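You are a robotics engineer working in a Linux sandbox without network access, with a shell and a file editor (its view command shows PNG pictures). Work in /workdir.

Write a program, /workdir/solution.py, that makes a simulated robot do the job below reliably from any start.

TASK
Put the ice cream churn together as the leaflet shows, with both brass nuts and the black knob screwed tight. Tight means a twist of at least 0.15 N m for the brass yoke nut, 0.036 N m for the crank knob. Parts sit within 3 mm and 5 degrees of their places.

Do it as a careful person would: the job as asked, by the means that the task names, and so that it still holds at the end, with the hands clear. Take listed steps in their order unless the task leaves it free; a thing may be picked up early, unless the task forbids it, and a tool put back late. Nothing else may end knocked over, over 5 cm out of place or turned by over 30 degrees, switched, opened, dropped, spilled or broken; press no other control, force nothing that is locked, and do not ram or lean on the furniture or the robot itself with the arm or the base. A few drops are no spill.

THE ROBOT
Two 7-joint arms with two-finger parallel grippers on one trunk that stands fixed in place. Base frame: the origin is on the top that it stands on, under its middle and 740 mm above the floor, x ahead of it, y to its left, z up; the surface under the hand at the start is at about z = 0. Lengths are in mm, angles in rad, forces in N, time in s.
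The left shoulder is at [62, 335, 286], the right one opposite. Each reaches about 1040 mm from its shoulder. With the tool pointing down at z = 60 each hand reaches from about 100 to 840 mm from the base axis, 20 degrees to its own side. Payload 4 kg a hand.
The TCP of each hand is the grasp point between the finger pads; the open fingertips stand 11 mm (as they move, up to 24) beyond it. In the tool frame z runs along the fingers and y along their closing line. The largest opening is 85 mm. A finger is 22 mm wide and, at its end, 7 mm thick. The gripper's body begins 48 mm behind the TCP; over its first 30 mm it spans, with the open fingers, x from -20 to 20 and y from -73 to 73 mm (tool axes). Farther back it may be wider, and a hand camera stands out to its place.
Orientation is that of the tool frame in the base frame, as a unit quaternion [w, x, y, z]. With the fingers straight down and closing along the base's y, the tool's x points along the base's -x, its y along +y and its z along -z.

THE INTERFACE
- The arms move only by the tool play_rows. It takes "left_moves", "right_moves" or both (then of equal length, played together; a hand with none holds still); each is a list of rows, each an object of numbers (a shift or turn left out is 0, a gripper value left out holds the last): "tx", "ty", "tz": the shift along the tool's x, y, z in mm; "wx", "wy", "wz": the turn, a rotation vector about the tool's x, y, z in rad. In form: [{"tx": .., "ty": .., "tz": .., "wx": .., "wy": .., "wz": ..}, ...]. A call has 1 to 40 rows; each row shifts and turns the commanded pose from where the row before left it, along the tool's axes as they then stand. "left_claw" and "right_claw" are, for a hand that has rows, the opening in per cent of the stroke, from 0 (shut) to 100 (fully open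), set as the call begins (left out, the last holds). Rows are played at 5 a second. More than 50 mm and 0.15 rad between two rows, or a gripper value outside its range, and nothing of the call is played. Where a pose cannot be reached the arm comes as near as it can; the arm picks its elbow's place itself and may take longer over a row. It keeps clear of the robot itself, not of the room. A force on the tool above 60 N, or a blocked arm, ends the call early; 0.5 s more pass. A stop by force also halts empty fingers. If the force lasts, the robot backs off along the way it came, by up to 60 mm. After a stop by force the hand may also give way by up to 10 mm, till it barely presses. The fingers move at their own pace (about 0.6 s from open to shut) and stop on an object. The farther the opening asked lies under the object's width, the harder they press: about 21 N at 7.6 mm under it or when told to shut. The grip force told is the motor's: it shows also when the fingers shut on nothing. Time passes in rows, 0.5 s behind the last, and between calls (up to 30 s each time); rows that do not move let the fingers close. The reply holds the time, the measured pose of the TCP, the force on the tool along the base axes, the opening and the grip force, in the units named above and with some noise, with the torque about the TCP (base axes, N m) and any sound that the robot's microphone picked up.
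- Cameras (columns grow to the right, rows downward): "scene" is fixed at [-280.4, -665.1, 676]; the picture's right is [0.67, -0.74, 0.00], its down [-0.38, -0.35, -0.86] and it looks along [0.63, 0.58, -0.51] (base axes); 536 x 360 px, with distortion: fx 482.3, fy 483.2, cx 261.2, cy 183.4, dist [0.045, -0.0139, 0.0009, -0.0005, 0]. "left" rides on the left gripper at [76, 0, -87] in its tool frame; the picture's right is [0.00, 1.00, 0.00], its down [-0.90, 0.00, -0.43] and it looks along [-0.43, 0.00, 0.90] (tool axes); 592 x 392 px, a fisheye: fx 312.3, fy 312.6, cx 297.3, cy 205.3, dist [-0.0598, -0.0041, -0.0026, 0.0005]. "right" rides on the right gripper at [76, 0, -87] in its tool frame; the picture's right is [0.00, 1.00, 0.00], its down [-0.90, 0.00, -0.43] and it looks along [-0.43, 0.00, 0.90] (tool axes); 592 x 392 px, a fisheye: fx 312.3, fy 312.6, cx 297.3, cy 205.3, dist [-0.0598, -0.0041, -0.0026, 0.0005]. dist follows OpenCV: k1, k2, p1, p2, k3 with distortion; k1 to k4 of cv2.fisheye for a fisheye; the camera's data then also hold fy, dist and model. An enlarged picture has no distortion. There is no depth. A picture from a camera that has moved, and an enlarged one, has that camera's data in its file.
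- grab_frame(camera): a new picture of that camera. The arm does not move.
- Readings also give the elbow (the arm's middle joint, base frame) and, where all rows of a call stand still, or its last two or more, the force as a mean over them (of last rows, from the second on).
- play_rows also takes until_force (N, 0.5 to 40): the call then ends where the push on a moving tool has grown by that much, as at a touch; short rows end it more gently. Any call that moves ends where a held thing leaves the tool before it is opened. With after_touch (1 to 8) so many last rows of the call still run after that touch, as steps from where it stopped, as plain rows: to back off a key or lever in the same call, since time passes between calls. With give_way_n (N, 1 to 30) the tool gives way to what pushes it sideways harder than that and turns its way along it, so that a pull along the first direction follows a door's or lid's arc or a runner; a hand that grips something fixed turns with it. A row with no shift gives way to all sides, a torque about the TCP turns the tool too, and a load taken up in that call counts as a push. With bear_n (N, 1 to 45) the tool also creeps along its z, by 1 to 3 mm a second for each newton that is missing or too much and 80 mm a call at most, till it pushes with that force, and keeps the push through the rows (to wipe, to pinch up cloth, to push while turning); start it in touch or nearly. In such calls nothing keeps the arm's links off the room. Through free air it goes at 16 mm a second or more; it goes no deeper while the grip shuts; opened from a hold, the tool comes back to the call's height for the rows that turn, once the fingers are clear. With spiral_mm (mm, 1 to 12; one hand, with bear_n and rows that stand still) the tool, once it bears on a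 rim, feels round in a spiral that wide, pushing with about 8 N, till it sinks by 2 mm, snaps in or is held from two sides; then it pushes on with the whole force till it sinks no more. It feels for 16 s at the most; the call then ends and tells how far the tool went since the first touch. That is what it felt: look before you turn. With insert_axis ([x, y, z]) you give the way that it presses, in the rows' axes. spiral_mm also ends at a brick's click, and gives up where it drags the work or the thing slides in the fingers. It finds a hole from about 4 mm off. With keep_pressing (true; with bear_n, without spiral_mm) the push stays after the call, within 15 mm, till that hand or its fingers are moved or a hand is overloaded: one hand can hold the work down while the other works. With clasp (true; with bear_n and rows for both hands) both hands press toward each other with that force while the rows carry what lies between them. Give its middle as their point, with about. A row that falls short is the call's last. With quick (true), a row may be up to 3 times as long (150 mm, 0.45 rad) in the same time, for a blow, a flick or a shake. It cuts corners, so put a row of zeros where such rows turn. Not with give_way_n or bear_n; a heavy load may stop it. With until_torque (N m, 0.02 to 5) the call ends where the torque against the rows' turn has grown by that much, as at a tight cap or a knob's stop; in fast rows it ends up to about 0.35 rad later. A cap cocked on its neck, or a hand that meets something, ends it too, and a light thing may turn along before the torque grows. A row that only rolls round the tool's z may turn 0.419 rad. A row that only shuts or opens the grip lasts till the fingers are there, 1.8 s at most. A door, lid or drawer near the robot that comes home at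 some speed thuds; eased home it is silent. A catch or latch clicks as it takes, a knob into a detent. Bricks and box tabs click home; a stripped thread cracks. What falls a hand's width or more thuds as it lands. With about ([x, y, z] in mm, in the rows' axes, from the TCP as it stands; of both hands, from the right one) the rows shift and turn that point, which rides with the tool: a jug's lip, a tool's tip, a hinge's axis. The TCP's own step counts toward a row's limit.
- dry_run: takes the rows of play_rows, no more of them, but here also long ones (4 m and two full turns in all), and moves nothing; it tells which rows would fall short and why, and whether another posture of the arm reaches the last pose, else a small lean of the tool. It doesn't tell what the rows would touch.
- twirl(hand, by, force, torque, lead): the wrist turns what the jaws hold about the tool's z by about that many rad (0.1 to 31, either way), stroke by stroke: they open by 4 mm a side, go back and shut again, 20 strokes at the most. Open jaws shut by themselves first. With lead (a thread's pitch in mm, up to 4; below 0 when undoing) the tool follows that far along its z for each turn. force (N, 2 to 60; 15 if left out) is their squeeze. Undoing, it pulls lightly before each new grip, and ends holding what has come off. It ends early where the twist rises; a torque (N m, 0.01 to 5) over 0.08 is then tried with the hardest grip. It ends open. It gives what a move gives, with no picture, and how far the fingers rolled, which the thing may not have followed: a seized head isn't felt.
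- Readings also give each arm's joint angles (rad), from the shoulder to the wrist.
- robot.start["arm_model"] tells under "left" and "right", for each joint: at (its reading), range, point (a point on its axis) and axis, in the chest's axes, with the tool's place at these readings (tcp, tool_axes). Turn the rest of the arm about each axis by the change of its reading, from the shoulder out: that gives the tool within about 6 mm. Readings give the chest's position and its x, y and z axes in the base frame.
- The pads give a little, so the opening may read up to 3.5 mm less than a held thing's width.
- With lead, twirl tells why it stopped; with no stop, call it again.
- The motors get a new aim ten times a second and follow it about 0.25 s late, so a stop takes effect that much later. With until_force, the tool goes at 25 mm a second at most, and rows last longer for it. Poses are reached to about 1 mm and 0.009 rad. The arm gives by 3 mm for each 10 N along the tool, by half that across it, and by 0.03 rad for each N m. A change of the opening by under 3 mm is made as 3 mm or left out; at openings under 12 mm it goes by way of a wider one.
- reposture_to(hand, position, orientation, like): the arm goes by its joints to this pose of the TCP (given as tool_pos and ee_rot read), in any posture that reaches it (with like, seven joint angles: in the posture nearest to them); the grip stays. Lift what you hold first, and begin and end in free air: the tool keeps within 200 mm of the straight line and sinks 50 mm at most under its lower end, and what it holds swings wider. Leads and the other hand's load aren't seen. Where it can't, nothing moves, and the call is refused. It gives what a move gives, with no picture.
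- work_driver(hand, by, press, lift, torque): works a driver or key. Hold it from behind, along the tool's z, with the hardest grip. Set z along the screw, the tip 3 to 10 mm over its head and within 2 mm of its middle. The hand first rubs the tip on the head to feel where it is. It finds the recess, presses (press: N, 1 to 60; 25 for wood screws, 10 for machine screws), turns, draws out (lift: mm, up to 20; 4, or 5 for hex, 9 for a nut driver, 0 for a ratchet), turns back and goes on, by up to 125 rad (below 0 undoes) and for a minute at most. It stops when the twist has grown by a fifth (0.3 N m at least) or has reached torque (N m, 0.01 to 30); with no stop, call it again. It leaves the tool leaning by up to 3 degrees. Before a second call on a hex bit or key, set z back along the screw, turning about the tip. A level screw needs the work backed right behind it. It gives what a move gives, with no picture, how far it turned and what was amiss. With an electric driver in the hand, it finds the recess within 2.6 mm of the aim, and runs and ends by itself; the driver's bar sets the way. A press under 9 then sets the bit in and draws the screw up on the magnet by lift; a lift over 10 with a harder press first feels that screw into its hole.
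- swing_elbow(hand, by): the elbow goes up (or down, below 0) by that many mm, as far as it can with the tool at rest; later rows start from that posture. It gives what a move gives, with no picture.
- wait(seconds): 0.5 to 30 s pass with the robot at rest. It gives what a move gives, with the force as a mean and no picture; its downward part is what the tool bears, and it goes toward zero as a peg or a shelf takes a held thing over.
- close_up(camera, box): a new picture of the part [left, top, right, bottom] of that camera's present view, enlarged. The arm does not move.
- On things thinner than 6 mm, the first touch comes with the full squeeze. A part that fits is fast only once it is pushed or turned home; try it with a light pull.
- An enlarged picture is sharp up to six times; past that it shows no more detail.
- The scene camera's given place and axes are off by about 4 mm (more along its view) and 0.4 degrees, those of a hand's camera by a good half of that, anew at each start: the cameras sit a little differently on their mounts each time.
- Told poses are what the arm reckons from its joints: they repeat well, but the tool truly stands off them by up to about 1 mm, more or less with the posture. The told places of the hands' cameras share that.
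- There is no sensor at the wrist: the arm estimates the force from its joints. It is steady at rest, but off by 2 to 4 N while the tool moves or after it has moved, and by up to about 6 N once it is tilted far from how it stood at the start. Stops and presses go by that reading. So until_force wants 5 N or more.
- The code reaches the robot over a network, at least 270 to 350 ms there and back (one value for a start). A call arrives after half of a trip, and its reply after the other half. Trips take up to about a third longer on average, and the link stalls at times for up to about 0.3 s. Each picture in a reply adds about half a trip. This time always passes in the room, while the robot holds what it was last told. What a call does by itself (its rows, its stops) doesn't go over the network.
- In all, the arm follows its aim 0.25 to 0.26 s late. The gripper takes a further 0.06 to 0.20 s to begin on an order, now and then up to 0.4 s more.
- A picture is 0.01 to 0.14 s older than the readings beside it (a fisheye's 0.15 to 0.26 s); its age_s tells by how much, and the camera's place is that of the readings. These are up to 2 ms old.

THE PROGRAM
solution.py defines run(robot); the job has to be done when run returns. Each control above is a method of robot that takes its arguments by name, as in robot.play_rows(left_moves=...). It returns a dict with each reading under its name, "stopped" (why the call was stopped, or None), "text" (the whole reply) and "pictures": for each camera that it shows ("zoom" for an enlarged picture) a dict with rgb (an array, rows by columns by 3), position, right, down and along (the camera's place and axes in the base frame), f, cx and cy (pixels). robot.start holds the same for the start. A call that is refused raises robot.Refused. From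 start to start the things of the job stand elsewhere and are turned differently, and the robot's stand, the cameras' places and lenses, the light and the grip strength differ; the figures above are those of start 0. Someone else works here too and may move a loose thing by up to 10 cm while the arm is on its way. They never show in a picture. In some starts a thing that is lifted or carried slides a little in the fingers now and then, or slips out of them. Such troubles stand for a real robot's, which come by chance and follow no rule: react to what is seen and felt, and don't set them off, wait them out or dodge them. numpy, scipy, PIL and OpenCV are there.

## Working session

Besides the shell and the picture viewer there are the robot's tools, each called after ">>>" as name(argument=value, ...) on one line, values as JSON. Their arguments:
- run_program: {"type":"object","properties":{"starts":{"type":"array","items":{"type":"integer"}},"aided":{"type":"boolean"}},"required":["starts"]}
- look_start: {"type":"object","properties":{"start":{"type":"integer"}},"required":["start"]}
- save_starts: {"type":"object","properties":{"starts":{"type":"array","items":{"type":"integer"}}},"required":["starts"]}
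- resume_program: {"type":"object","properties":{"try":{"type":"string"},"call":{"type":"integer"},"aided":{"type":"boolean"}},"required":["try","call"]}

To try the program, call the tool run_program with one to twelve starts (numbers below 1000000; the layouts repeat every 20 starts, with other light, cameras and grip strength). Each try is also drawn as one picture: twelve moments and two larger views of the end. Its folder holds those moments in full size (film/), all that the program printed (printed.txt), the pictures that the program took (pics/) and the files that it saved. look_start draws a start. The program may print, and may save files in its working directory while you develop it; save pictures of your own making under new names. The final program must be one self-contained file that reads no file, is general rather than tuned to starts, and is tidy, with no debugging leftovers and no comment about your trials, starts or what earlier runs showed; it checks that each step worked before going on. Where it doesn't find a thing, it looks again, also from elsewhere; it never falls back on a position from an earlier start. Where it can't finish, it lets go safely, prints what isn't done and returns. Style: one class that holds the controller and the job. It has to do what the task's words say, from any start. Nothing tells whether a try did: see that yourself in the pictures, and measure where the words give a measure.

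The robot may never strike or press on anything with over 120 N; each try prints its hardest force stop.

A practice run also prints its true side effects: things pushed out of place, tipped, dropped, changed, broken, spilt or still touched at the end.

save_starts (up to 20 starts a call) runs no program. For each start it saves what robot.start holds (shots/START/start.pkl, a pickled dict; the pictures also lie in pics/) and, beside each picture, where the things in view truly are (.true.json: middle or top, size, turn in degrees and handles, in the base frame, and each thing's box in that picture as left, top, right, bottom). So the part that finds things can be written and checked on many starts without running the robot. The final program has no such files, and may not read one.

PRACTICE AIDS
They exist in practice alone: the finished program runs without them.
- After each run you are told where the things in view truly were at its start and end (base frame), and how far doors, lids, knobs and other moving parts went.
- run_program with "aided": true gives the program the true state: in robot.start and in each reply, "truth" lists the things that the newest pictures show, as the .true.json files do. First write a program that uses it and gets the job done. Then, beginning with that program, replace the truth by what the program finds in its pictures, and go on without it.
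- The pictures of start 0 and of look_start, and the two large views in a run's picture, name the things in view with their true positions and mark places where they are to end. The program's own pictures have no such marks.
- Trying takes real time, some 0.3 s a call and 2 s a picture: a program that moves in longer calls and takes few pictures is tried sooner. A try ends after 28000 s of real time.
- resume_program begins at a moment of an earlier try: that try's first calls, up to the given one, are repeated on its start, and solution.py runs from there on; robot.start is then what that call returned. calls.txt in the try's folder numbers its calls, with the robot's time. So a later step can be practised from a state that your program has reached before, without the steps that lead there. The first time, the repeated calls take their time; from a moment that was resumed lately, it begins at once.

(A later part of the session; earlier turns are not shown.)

```bash
cd /workdir && ls && wc -l src/*.py dev/*.py && cat dev/build.sh dev/env.py dev/vis.py dev/ov.py
```

```text
__pycache__
dev
pics
runs
shots
solution.py
src
start0
tmp
  225 src/a_geom.py
   77 src/b_parts.py
  133 src/c_fit.py
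   76 src/d_arm.py
   72 dev/bundle.py
   59 dev/core0.py
   71 dev/core1.py
   28 dev/dims.py
   16 dev/e1.py
   11 dev/e10.py
   14 dev/e11.py
   11 dev/e12.py
   14 dev/e13.py
   27 dev/e14.py
   16 dev/e2.py
   15 dev/e3.py
   12 dev/e4.py
   12 dev/e5.py
   13 dev/e6.py
    7 dev/e7.py
   12 dev/e8.py
   11 dev/e9.py
    5 dev/env.py
   14 dev/fit1.py
   16 dev/grid.py
   17 dev/k0.py
  121 dev/lib0.py
   15 dev/mont.py
    4 dev/ov.py
   26 dev/vis.py
 1150 total
#!/bin/bash
cd /workdir; cat src/*.py "$@" > solution.py; python3 -m py_compile solution.py && wc -l solution.py
import pickle,glob,sys,time,json,os
exec(compile(''.join(open(_f).read() for _f in sorted(glob.glob('/workdir/src/*.py'))),'/workdir/tmp/all.py','exec'))
open('/workdir/tmp/all.py','w').write(''.join(open(_f).read() for _f in sorted(glob.glob('/workdir/src/*.py'))))
exec(open('/workdir/dev/vis.py').read())
np.set_printoptions(precision=2,suppress=True,linewidth=170)
def overlay(view,items,scale=1):
    im=np.clip(view.image[:,:,::-1],0,255).astype(np.uint8).copy()
    if scale!=1: im=cv2.resize(im,None,fx=scale,fy=scale,interpolation=cv2.INTER_CUBIC)
    for body,pose,bl in items:
        idx=visible_edges(body,pose,view,bl)
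        if not len(idx): continue
        f=match_edges(body,pose,view,idx,0.3); ok=f.clear*np.exp(-.5*(f.gap/np.maximum(.3,f.pixel))**2)
        for (u,v),o in zip((project(view,f.points)+.5)*scale-.5,ok):
            cv2.circle(im,(int(u*8),int(v*8)),9,(0,255,0) if o>.4 else (255,0,255),-1,cv2.LINE_AA,3)
    return im
def tile(ims,out,cols,size=None,flip=True,labels=None):
    o=[]
    for k,im in enumerate(ims):
        if flip: im=im[::-1,::-1].copy()
        if size: s=size/max(im.shape[:2]); im=cv2.resize(im,None,fx=s,fy=s,interpolation=cv2.INTER_AREA)
        if labels: cv2.putText(im,str(labels[k]),(4,16),0,.5,(255,0,0),2)
        o.append(im)
    H=max(i.shape[0] for i in o); W=max(i.shape[1] for i in o)
    o=[cv2.copyMakeBorder(i,0,H-i.shape[0],0,W-i.shape[1],0) for i in o]
    while len(o)%cols: o.append(o[0]*0)
    cv2.imwrite(out,np.vstack([np.hstack(o[i:i+cols]) for i in range(0,len(o),cols)]))
def load(f):
    d=pickle.load(open(f,'rb')); p=dict(d['p']); p['rgb']=cv2.imdecode(p['rgb'],1)
    hs=shape([block((a[0],b[0]),(s*a[1],s*b[1]),(a[2],b[2]),creases=False) for a,b in hand_boxes(d['opening'])[:5] for s in (-1,1)],50,500)
    v=make_view(p,told_pose(p)@d['offset'],[(hs,d['tool'],.5)]); v.told=told_pose(p); v.hand=d['hand']; v.tool=d['tool']; v.truth=d.get('truth'); v.raw=p['rgb']; v.d=d
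    return v
exec(open('/workdir/dev/env.py').read())
d=sys.argv[1] if len(sys.argv)>1 and sys.argv[1].startswith('runs') else sorted(glob.glob('runs/*'))[-1]
fs=[f for a in sys.argv[1:] if not a.startswith('runs') for f in sorted(glob.glob(d+'/'+a))]
tile([cv2.imread(f) if f.endswith('png') else load(f).raw[::-1,::-1,::-1].copy() for f in fs],'tmp/a.png',min(len(fs),3 if len(fs)<=6 else 4),480 if len(fs)<=6 else 380,flip=False,labels=[f.split('/')[-1][:-4] for f in fs])
```

```bash
cd /workdir && cat src/a_geom.py src/b_parts.py
```

```text
"""Puts the ice cream churn together: can, dasher, cover, yoke, nuts, crank, knob.

Every part is known by its shape. The hand cameras find it by matching that shape's edges, on the
table, in the fingers and on the churn. Poses are 4 x 4 matrices, in mm and rad.
"""
from itertools import product
from types import SimpleNamespace as Record

import cv2
import numpy as np
from scipy.ndimage import maximum_filter
from scipy.spatial import ConvexHull, cKDTree
from scipy.spatial.transform import Rotation

HANDS = ("left", "right")
X, Y, Z = np.eye(3)
DEG = np.pi / 180


# ---------------------------------------------------------------- poses

def shift(x, y=None, z=None):
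    pose = np.eye(4)
    pose[:3, 3] = x if y is None else (x, y, z)
    return pose


def turn(vector, about=(0, 0, 0)):
    pose = np.eye(4)
    pose[:3, :3] = Rotation.from_rotvec(vector).as_matrix()
    pose[:3, 3] = about - pose[:3, :3] @ about
    return pose


def frame(x, y, z, origin):
    pose = np.eye(4)
    pose[:3] = np.c_[x, y, z, origin]
    return pose


def inverse(pose):
    back = np.eye(4)
    back[:3, :3] = pose[:3, :3].T
    back[:3, 3] = -pose[:3, :3].T @ pose[:3, 3]
    return back


def apply(pose, points):
    return np.asarray(points, float) @ pose[:3, :3].T + pose[:3, 3]


def rotvec(pose):
    return Rotation.from_matrix(pose[:3, :3]).as_rotvec()


def norm(vectors):
    return np.linalg.norm(vectors, axis=-1)


def unit(vectors):
    return vectors / (norm(vectors)[..., None] + 1e-12)


def wrap(angle, period=2 * np.pi):
    return (angle + period / 2) % period - period / 2


def heading(pose):
    return np.arctan2(pose[1, 0], pose[0, 0])


def lean(pose):
    return np.arccos(np.clip(pose[2, 2], -1, 1))


def upright(origin, yaw=0.0):
    return shift(origin) @ turn(Z * yaw)


def pointing_down(origin, yaw=0.0, pitch=0.0):
    """A tool pose: at yaw 0 the camera is on the robot's side; pitch raises the camera."""
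    return upright(origin, yaw) @ turn(Y * (np.pi + pitch))


# ---------------------------------------------------------------- shapes

def solid(corners, creases=True, seen=True):
    """The convex hull of corners, with its edges as rows: two ends, two face normals, sharpness."""
    corners = np.asarray(corners, float)
    hull = ConvexHull(corners)
    faces = hull.equations
    edges = []
    for face, others in enumerate(hull.neighbors if seen else ()):
        for k, other in enumerate(others):
            flat = faces[face, :3] @ faces[other, :3]
            if other > face and flat < 0.99999:
                ends = corners[np.delete(hull.simplices[face], k)].ravel()
                edges.append([*ends, *faces[face, :3], *faces[other, :3], creases and flat < 0.85])
    return Record(edges=edges, planes=np.unique(faces.round(4), axis=0),
                  triangles=corners[hull.simplices])


def block(xs, ys, zs, **options):
    return solid(list(product(xs, ys, zs)), **options)


def circle(radius, z, x=0.0, sides=40):
    angles = np.arange(sides) * 2 * np.pi / sides
    radius = radius / np.cos(np.pi / sides)
    return np.c_[x + radius * np.cos(angles), radius * np.sin(angles), np.full(sides, float(z))]


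def lathe(profile, x=0.0, sides=40, **options):
    return solid(np.vstack([circle(r, z, x, sides) for r, z in profile]), **options)


def mark(corners, normal=Z):
    """A closed line on a face, such as the mouth of a hole."""
    corners = np.asarray(corners, float)
    edges = [[*a, *b, *normal, *normal, True] for a, b in zip(corners, np.roll(corners, -1, 0))]
    return Record(edges=edges, planes=None, triangles=np.zeros((0, 3, 3)))


def square(half, z):
    return [(half, half, z), (-half, half, z), (-half, -half, z), (half, -half, z)]


def shape(pieces, spacing=2.0, grain=5.0):
    """Joins solids and marks: samples along their edges, and a cloud of points on their faces."""
    edges = np.array([edge for piece in pieces for edge in piece.edges], float).reshape(-1, 13)
    spans = edges[:, 3:6] - edges[:, :3]
    counts = np.ceil(norm(spans) / spacing).astype(int)
    row = np.repeat(np.arange(len(edges)), counts)
    along = (np.arange(len(row)) - np.repeat(np.cumsum(counts) - counts, counts) + 0.5) / counts[row]
    solids = [piece for piece in pieces if piece.planes is not None]
    triangles = np.vstack([piece.triangles for piece in solids])
    cloud = []
    for triangle in triangles:
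        n = int(np.ceil(norm(triangle - np.roll(triangle, 1, 0)).max() / grain))
        i, j = np.triu_indices(n + 1)
        cloud.append(np.c_[i, j - i, n - j] @ triangle / n)
    cloud = np.vstack(cloud)
    cloud = cloud[np.unique(np.floor(cloud / grain), axis=0, return_index=True)[1]]
    corners = np.unique(triangles.reshape(-1, 3), axis=0)
    centre = (corners.min(0) + corners.max(0)) / 2
    return Record(points=edges[row, :3] + along[:, None] * spans[row], tangents=unit(spans)[row],
                  normals=edges[row, 6:12].reshape(-1, 2, 3), sharp=edges[row, 12] > 0,
                  lengths=(norm(spans) / counts)[row], solids=[bounded(piece) for piece in solids],
                  cloud=cloud, corners=corners, centre=centre, radius=norm(corners - centre).max())


def bounded(piece):
    corners = piece.triangles.reshape(-1, 3)
    centre = (corners.min(0) + corners.max(0)) / 2
    return Record(planes=piece.planes, corners=np.unique(corners, axis=0), centre=centre,
                  radius=norm(corners - centre).max())


def hidden(solids, points, eye, margin):
    """Which points are hidden from the eye by the solids, each grown by margin."""
    rays = eye - points
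    ways = unit(rays)
    result = np.zeros(len(points), bool)
    for body in solids:
        near = norm(np.cross(body.centre - points, ways)) < body.radius + abs(margin)
        near = np.flatnonzero(near & ~result)
        if len(near):
            outside = points[near] @ body.planes[:, :3].T + body.planes[:, 3] - margin
            rate = rays[near] @ body.planes[:, :3].T + 1e-9
            reach = -outside / rate
            enter = np.where(rate < 0, reach, 0).max(1)
            leave = np.where(rate > 0, reach, 1).min(1)
            result[near] = np.maximum(enter, 0) < np.minimum(leave, 1)
    return result


def fingertip(opening):
    """How far the fingertips stand beyond the TCP."""
    return 23.6 - 57.2 + np.sqrt(57.2 ** 2 - (opening / 2 - 5.3) ** 2)


def hand_boxes(opening):
    """The hand as boxes (low corner, high corner) in the tool frame; y is mirrored. Pads first."""
    half, tip = opening / 2, fingertip(opening)
    return np.array([
        [(-11, half, tip - 38), (11, half + 7.5, tip)],
        [(-8, half + 7, tip - 40), (8, half + 14.5, tip - 6.5)],
        [(-18, half + 1, tip - 60), (18, half + 17, tip - 36.5)],
        [(-15, half + 10, tip - 70), (15, half + 35, tip - 43)],
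        [(-20, 0, -96), (20, 62 + 0.16 * opening, -48)],
        [(-40, 0, -300), (40, 42, -92)],
        [(40, 0, -126), (100, 16, -84)],
        [(-54, 0, -122), (-40, 16, -84)],
        [(40, 0, -170), (74, 49, -142)]], float)


# ---------------------------------------------------------------- pictures

def project(view, points):
    """Pixels of points given in the base frame."""
    x, y, z = ((points - view.pose[:3, 3]) @ view.pose[:3, :3]).T
    if view.fisheye is None:
        scale = 1 / np.maximum(z, 1.0)
    else:
        radius = np.hypot(x, y) + 1e-9
        angle = np.arctan2(radius, z)
        bent = np.minimum(angle, 1.2) ** 2
        scale = angle * np.polyval([*view.fisheye[::-1], 1], bent) / radius
    return np.stack([x * scale, y * scale], -1) * view.focal + view.middle


def sample(image, pixels):
    pixels = pixels.astype(np.float32)
    return cv2.remap(image, pixels[..., 0], pixels[..., 1], cv2.INTER_LINEAR,
                     borderMode=cv2.BORDER_REPLICATE)


def in_picture(view, pixels, border=6):
    rows, columns = view.image.shape[:2]
    inside = (pixels > border).all(-1) & (pixels < (columns - border, rows - border)).all(-1)
    if view.fisheye is not None:
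        inside &= norm(pixels - view.middle) < 0.92 * view.focal[0]
    return inside


# ---------------------------------------------------------------- the things

STUD_X, STUD_TOP, LUG_TOP = 88.1, 144.0, 123.0
FOOT, BAR_TOP, YOKE_TOP = 5.5, 26.6, 35.0
DASHER_TOP, CRANK_REACH, BOARD_TOP = 165.0, 56.1, 9.0


def pail_shape():
    pieces = [mark(circle(radius, z, sides=60))
              for radius, z in ((74.1, 122), (65, 122), (40.1, 33.6), (36.9, 33.6), (63.7, 0))]
    for k in range(20):
        pieces.append(solid([(radius * np.cos(angle), radius * np.sin(angle), z)
                             for angle in np.array([k - 0.02, k + 1.02]) * np.pi / 10
                             for radius, z in ((73.6, 122), (66.5, 122), (63.7, 0), (54, 0))], seen=False))
    pieces.append(lathe([(55, 0), (55, 13.5)], sides=16, seen=False))
    for side in (-1, 1):
        pieces += [block((side * 70.3, side * 100.9), (-12.8, 12.8), (109, LUG_TOP), creases=False),
                   lathe([(3, LUG_TOP), (3, 143), (2, STUD_TOP)], side * STUD_X, 24, creases=False)]
    return shape(pieces, 3.0)


def can_shape():
    return shape([lathe([(27.5, 0), (29, 1.5), (29, 108)]), mark(circle(27, 108))], 2.5)


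def shaft_pieces(start):
    return [lathe([(4.45, start), (4.45, 140.6), (3.5, 141.6)], sides=24, creases=False),
            block((-2.9, 2.9), (-2.9, 2.9), (141.6, 153.2)),
            lathe([(2.5, 153.2), (2.5, 164), (1.6, DASHER_TOP)], sides=24, creases=False)]


def dasher_shape():
    pieces = shaft_pieces(0)
    for side in (-1, 1):
        bars = [((side * 18.1, side * 24.65), (-1.8, 1.8), (2.3, 84.9))]
        bars += [((side * 4, side * 18.1), (-1.4, 1.4), z) for z in ((0, 6.6), (38.5, 45.8), (77.7, 84.5))]
        for out, across, z in bars:
            pieces += [block(out, across, z, creases=False), block(across, out, z, creases=False)]
    return shape(pieces, 2.5, 4.0)


def cover_shape():
    return shape([lathe([(23.5, 0), (25.7, 3), (25.7, 5.9)], creases=False),
                  lathe([(29.6, 5.9), (29.6, 8.9), (12, 12.9)]), lathe([(12, 12.9), (12, 24)]),
                  mark(circle(5.25, 24, sides=24)), mark(circle(5.25, 0, sides=24), -Z)], 2.0, 3.0)


def yoke_shape():
    pieces = [lathe([(25.85, 20.9), (25.85, 31.8), (10, YOKE_TOP)], creases=False),
              mark(circle(5.05, YOKE_TOP, sides=24))]
    for side in (-1, 1):
        pieces += [block((side * 69.9, side * 101), (-14, 14), (0, FOOT)),
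                   block((side * 63.3, side * 69.9), (-14, 14), (0, 24.6), creases=False),
                   block((side * 15, side * 69.6), (-14, 14), (19, BAR_TOP)),
                   mark(circle(3.95, FOOT, side * STUD_X, 24))]
    return shape(pieces, 2.5, 4.0)


def nut_shape():
    return shape([lathe([(12, 4.4), (13.7, 6.3), (13.7, 14.2), (12, 17)], creases=False),
                  lathe([(7.4, 0), (7.4, 4.4)], sides=24), mark(circle(12, 17)),
                  mark(circle(3.35, 17, sides=24)), mark(circle(3.35, 0, sides=24), -Z)], 1.5, 3.0)


def crank_shape():
    handle = [(5.5, 6.9), (8.9, 14.4), (10.3, 32.3), (7.45, 40.8), (6.2, 42)]
    return shape([lathe([(11.7, 0), (11.7, 12.2)]), block((10, 66), (-5.4, 5.4), (0, 6.9)),
                  lathe(handle, CRANK_REACH, 24, creases=False),
                  mark(square(3.17, 12.2)), mark(square(3.17, 0), -Z)], 1.5, 3.0)


def knob_shape():
    head = [(11.6, 15), (12.8, 16.6), (12.8, 24.5), (11.7, 26.4), (6, 29)]
    return shape([lathe([(8.8, 0), (8.8, 15)], sides=32), lathe(head, sides=32, creases=False),
                  mark(circle(2.8, 0, sides=24), -Z)], 1.5, 3.0)
```

```bash
cd /workdir && cat src/c_fit.py src/d_arm.py
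```

```text
# ---------------------------------------------------------------- fitting a shape to pictures

def visible_edges(body, pose, view, blockers=()):
    """Indices of the edge samples of a shape at this pose that the view should show."""
    eye = apply(inverse(pose), view.pose[:3, 3])
    front = np.einsum("nkj,nj->nk", body.normals, eye - body.points) > 0
    index = np.flatnonzero((front[:, 0] != front[:, 1]) | (body.sharp & front[:, 0]))
    index = index[in_picture(view, project(view, apply(pose, body.points[index])))]
    index = index[~hidden(body.solids, body.points[index], eye, -0.15)]
    for other, where, margin in (*blockers, *view.blockers):
        back = inverse(where)
        points = apply(back @ pose, body.points[index])
        index = index[~hidden(other.solids, points, apply(back, view.pose[:3, 3]), margin)]
    return index


def match_edges(body, pose, view, index, reach):
    """For each edge sample, the picture's best edge within about reach mm across it.

    Gives the sample, the direction in which it should move, by how much, how clear the edge is
    (0 to 1), and the size of a pixel there.
    """
    points = apply(pose, body.points[index])
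    pixels = project(view, points)
    slopes = np.stack([project(view, points + 0.1 * axis) - pixels for axis in (X, Y, Z)], -1) / 0.1
    along = np.einsum("nij,nj->ni", slopes, body.tangents[index] @ pose[:3, :3].T)
    across = unit(along)[:, ::-1] * (1, -1)
    ways = np.einsum("ni,nij->nj", across, slopes)
    pixel = 1 / norm(ways)
    spread = np.maximum(reach / pixel, 1.2)
    steps = np.arange(-(half := int(min(2.5 * spread.max(), 60)) + 2), half + 1)
    grid = pixels[:, None] + steps[:, None] * across[:, None]
    aside = 1.5 * unit(along)[:, None]
    before, middle, after = (sample(view.image, grid + k * aside) for k in (-1, 0, 1))
    rise = norm(np.gradient(before + middle + after, axis=1)) / 3
    sideways = norm(after - before) / 3
    clear = rise ** 2 / (rise ** 2 + 4 * sideways ** 2 + view.noise ** 2)
    peak = (rise >= np.roll(rise, 1, 1)) & (rise > np.roll(rise, -1, 1))
    peak[:, [0, -1]] = False
    merit = peak * clear * rise ** 0.3 * np.exp(-0.5 * (steps / spread[:, None]) ** 2)
    best = np.clip(merit.argmax(1), 1, len(steps) - 2)
    row = np.arange(len(index))
    a, b, c = (rise[row, best + k] for k in (-1, 0, 1))
    offset = steps[best] + np.clip((a - c) / (2 * (a - 2 * b + c) - 1e-6), -0.5, 0.5)
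    return Record(points=points, ways=unit(ways), gap=offset * pixel, pixel=pixel,
                  clear=clear[row, best] * peak[row, best],
                  length=body.lengths[index] * norm(along) * pixel)


def edge_terms(found, centre, reach):
    """Least-squares rows of matched edges for a turn about centre and a shift, with weights."""
    rows = np.c_[np.cross(found.points - centre, found.ways), found.ways]
    slack = np.maximum(reach, 1.2 * found.pixel)
    weights = found.clear * found.length / (1 + (found.gap / slack) ** 2) ** 2
    return rows, weights * 12 / (found.length.sum() + 20) / (0.4 * slack) ** 2


def agreement(body, pose, views, blockers=(), slack=0.3):
    """The share of the shape's visible edges that the views show, and their length in mm."""
    shown = total = 0.0
    for view in views:
        index = visible_edges(body, pose, view, blockers)
        if len(index):
            found = match_edges(body, pose, view, index, slack)
            close = np.exp(-0.5 * (found.gap / np.maximum(slack, found.pixel)) ** 2)
            shown += found.length @ (found.clear * close)
            total += found.length.sum()
    return shown / (total + 20), total


def fit(body, start, views, doubt, blockers=(), reaches=(3, 2, 1.2, 0.7, 0.4, 0.25), prior=None):
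    """Refines a pose. doubt: how far it may be from the prior, as turns and shifts (6) or as the
    inverse of their covariance (6 x 6), in the base frame about the shape's middle."""
    pose, prior = start, start if prior is None else prior
    stiffness = np.diag(np.asarray(doubt, float) ** -2) if np.ndim(doubt) == 1 else doubt
    for k, reach in enumerate(reaches):
        if k % 2 == 0:
            seen = [(view, visible_edges(body, pose, view, blockers)) for view in views]
        for _ in range(2):
            centre = apply(pose, body.centre)
            away = np.r_[rotvec(pose @ inverse(prior)), centre - apply(prior, body.centre)]
            matrix, vector = stiffness.copy(), -stiffness @ away
            for view, index in seen:
                if len(index):
                    found = match_edges(body, pose, view, index, reach)
                    rows, weights = edge_terms(found, centre, reach)
                    matrix += rows.T * weights @ rows
                    vector += rows.T * weights @ found.gap
            step = np.linalg.solve(matrix, vector)
            pose = shift(step[3:]) @ turn(step[:3], centre) @ pose
    return pose


def make_view(picture, pose, blockers=()):
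    """A picture prepared for matching, taken from the camera pose given."""
    raw = picture["rgb"].astype(np.float32)
    image = cv2.GaussianBlur(raw, (0, 0), 0.9)
    grain = np.median(norm(np.gradient(image[::3], axis=1)[:, ::3]))
    fisheye = picture["dist"] if picture.get("model") == "fisheye" else None
    return Record(image=image, pose=pose, fisheye=fisheye, noise=float(np.clip(2.0 * grain, 1.5, 4)),
                  focal=np.array([picture["f"], picture.get("fy", picture["f"])]),
                  middle=np.array([picture["cx"], picture["cy"]]), blockers=list(blockers))


def told_pose(picture):
    axes = np.c_[picture["right"], picture["down"], picture["along"]]
    return frame(*Rotation.from_matrix(axes).as_matrix().T, picture["position"])


def calibrate(body, start, views):
    """Finds how a camera truly sits on its mount, and the pose of a thing that stands on the table,
    from views of that thing from all round."""
    pose, offset = start, np.eye(4)
    stiffness = np.diag(np.array([1e-3, 1e-3, 0.1, 10, 10, 0.1, 0.004, 0.004, 0.004, 2, 2, 3]) ** -2)
    for reach in (4, 4, 3, 3, 2, 2, 1.2, 1.2, 0.7, 0.7, 0.5, 0.4, 0.4):
        away = np.r_[rotvec(pose @ inverse(start)), pose[:3, 3] - start[:3, 3], rotvec(offset), offset[:3, 3]]
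        matrix, vector = stiffness.copy(), -stiffness @ away
        for view in views:
            view.pose = view.told @ offset
            found = match_edges(body, pose, view, visible_edges(body, pose, view), reach)
            rows, weights = edge_terms(found, pose[:3, 3], reach)
            axes, eye = view.pose[:3, :3], view.pose[:3, 3]
            rows = np.c_[rows, -np.cross(found.points - eye, found.ways) @ axes, -found.ways @ axes]
            matrix += 4 * rows.T * weights @ rows
            vector += 4 * rows.T * weights @ found.gap
        step = np.linalg.solve(matrix, vector)
        pose = shift(step[3:6]) @ turn(step[:3], pose[:3, 3]) @ pose
        offset = offset @ shift(step[9:]) @ turn(step[6:9])
    for view in views:
        view.pose = view.told @ offset
    return pose, offset


# ---------------------------------------------------------------- the arms

def arm_layout(model, chest):
    """Shoulder, link lengths, joint senses and limits, from the arm's model stretched upright."""
    points = np.array([*model["point"], model["tcp"]], float)
    axes = np.array(model["axis"], float)
    for joint, angle in enumerate(model["at"]):
        back = turn(-angle * axes[joint], points[joint])
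        points[joint + 1:] = apply(back, points[joint + 1:])
        axes[joint + 1:] = axes[joint + 1:] @ back[:3, :3].T
    return Record(shoulder=np.r_[points[0, :2], points[1, 2]] + chest, links=np.diff(points[1::2, 2]),
                  senses=np.sign(axes[:, 1] + axes[:, 2]), limits=np.array(model["range"])[:, 1])


def euler_angles(matrices):
    """Both sets of z-y-z angles of rotation matrices."""
    first = np.arctan2(matrices[..., 1, 2], matrices[..., 0, 2])
    second = np.arccos(np.clip(matrices[..., 2, 2], -1, 1))
    third = np.arctan2(matrices[..., 2, 1], -matrices[..., 2, 0])
    return wrap(np.stack([np.stack([first, second, third], -1),
                          np.stack([first + np.pi, -second, third + np.pi], -1)], -2))


def postures(arm, poses):
    """Joint angles (pose, posture, joint) that reach the poses with the elbow up, and the room that
    each posture leaves to the limits, in rad."""
    poses = np.asarray(poses)[:, None]
    upper, fore, hand = arm.links
    line = poses[..., :3, 3] - hand * poses[..., :3, 2] - arm.shoulder
    span, line = norm(line)[..., None], unit(line)
    near = np.minimum((upper ** 2 - fore ** 2 + span ** 2) / (2 * span), upper - 0.01)
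    up = unit(Z - line * line[..., 2:])
    out = np.cross(up, line) * np.sign(arm.shoulder[1])
    swing = np.arange(-30, 61, 15)[:, None] * DEG
    elbow = near * line + np.sqrt(upper ** 2 - near ** 2) * (np.cos(swing) * up + np.sin(swing) * out)
    first, second = unit(elbow), unit(span * line - elbow)
    hinge = unit(np.cross(first, second))
    shoulder, forearm = (np.stack([np.cross(hinge, link), hinge, link], -1) for link in (first, second))
    bend = np.arccos(np.clip((first * second).sum(-1), -1, 1))[..., None]
    inner = euler_angles(shoulder)
    outer = euler_angles(forearm.swapaxes(-1, -2) @ poses[..., :3, :3] * (-1, -1, 1))
    joints = np.concatenate([np.concatenate([inner[..., i, :], bend, outer[..., j, :]], -1)
                             for i, j in product((0, 1), (0, 1))], 1) * arm.senses
    room = (arm.limits - np.abs(joints)).min(-1)
    return joints, np.minimum(room, (upper + fore - 8 - span[..., 0]) / 120)


def between(start, goal, step=45, angle=0.14, long_way=False):
    """Poses from start (left out) to goal along a straight line, swinging and rolling evenly."""
    axis = np.cross(start[:3, 2], goal[:3, 2])
    swing = unit(axis) * np.arctan2(norm(axis), start[:3, 2] @ goal[:3, 2])
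    roll = heading(inverse(turn(swing) @ start) @ goal)
    roll -= long_way * np.copysign(2 * np.pi, roll)
    line = goal[:3, 3] - start[:3, 3]
    count = int(max(1, np.ceil(norm(line) / step), np.ceil(np.hypot(norm(swing), roll) / angle)))
    return [shift(line * part) @ turn(swing * part, start[:3, 3]) @ start @ turn(Z * roll * part)
            for part in np.arange(1, count + 1) / count]


def rows_through(poses):
    """The rows that lead from the first pose through the others."""
    steps = (inverse(a) @ b for a, b in zip(poses, poses[1:]))
    return [dict(zip(("tx", "ty", "tz", "wx", "wy", "wz"), map(float, (*step[:3, 3], *rotvec(step)))))
            for step in steps]


def box_gaps(boxes, points):
    """Each box's distance to the nearest of the points (tool frame); below 0 where one is inside."""
    if not len(points):
        return np.full(len(boxes), 100.0)
    points = np.c_[points[:, 0], np.abs(points[:, 1]), points[:, 2]]
    low = np.where(boxes[:, 0] == 0, (0, -99, 0), boxes[:, 0])
    outside = np.maximum(low[:, None] - points, points - boxes[:, 1, None])
    return (norm(np.maximum(outside, 0)) + np.minimum(outside.max(-1), 0)).min(1)
```

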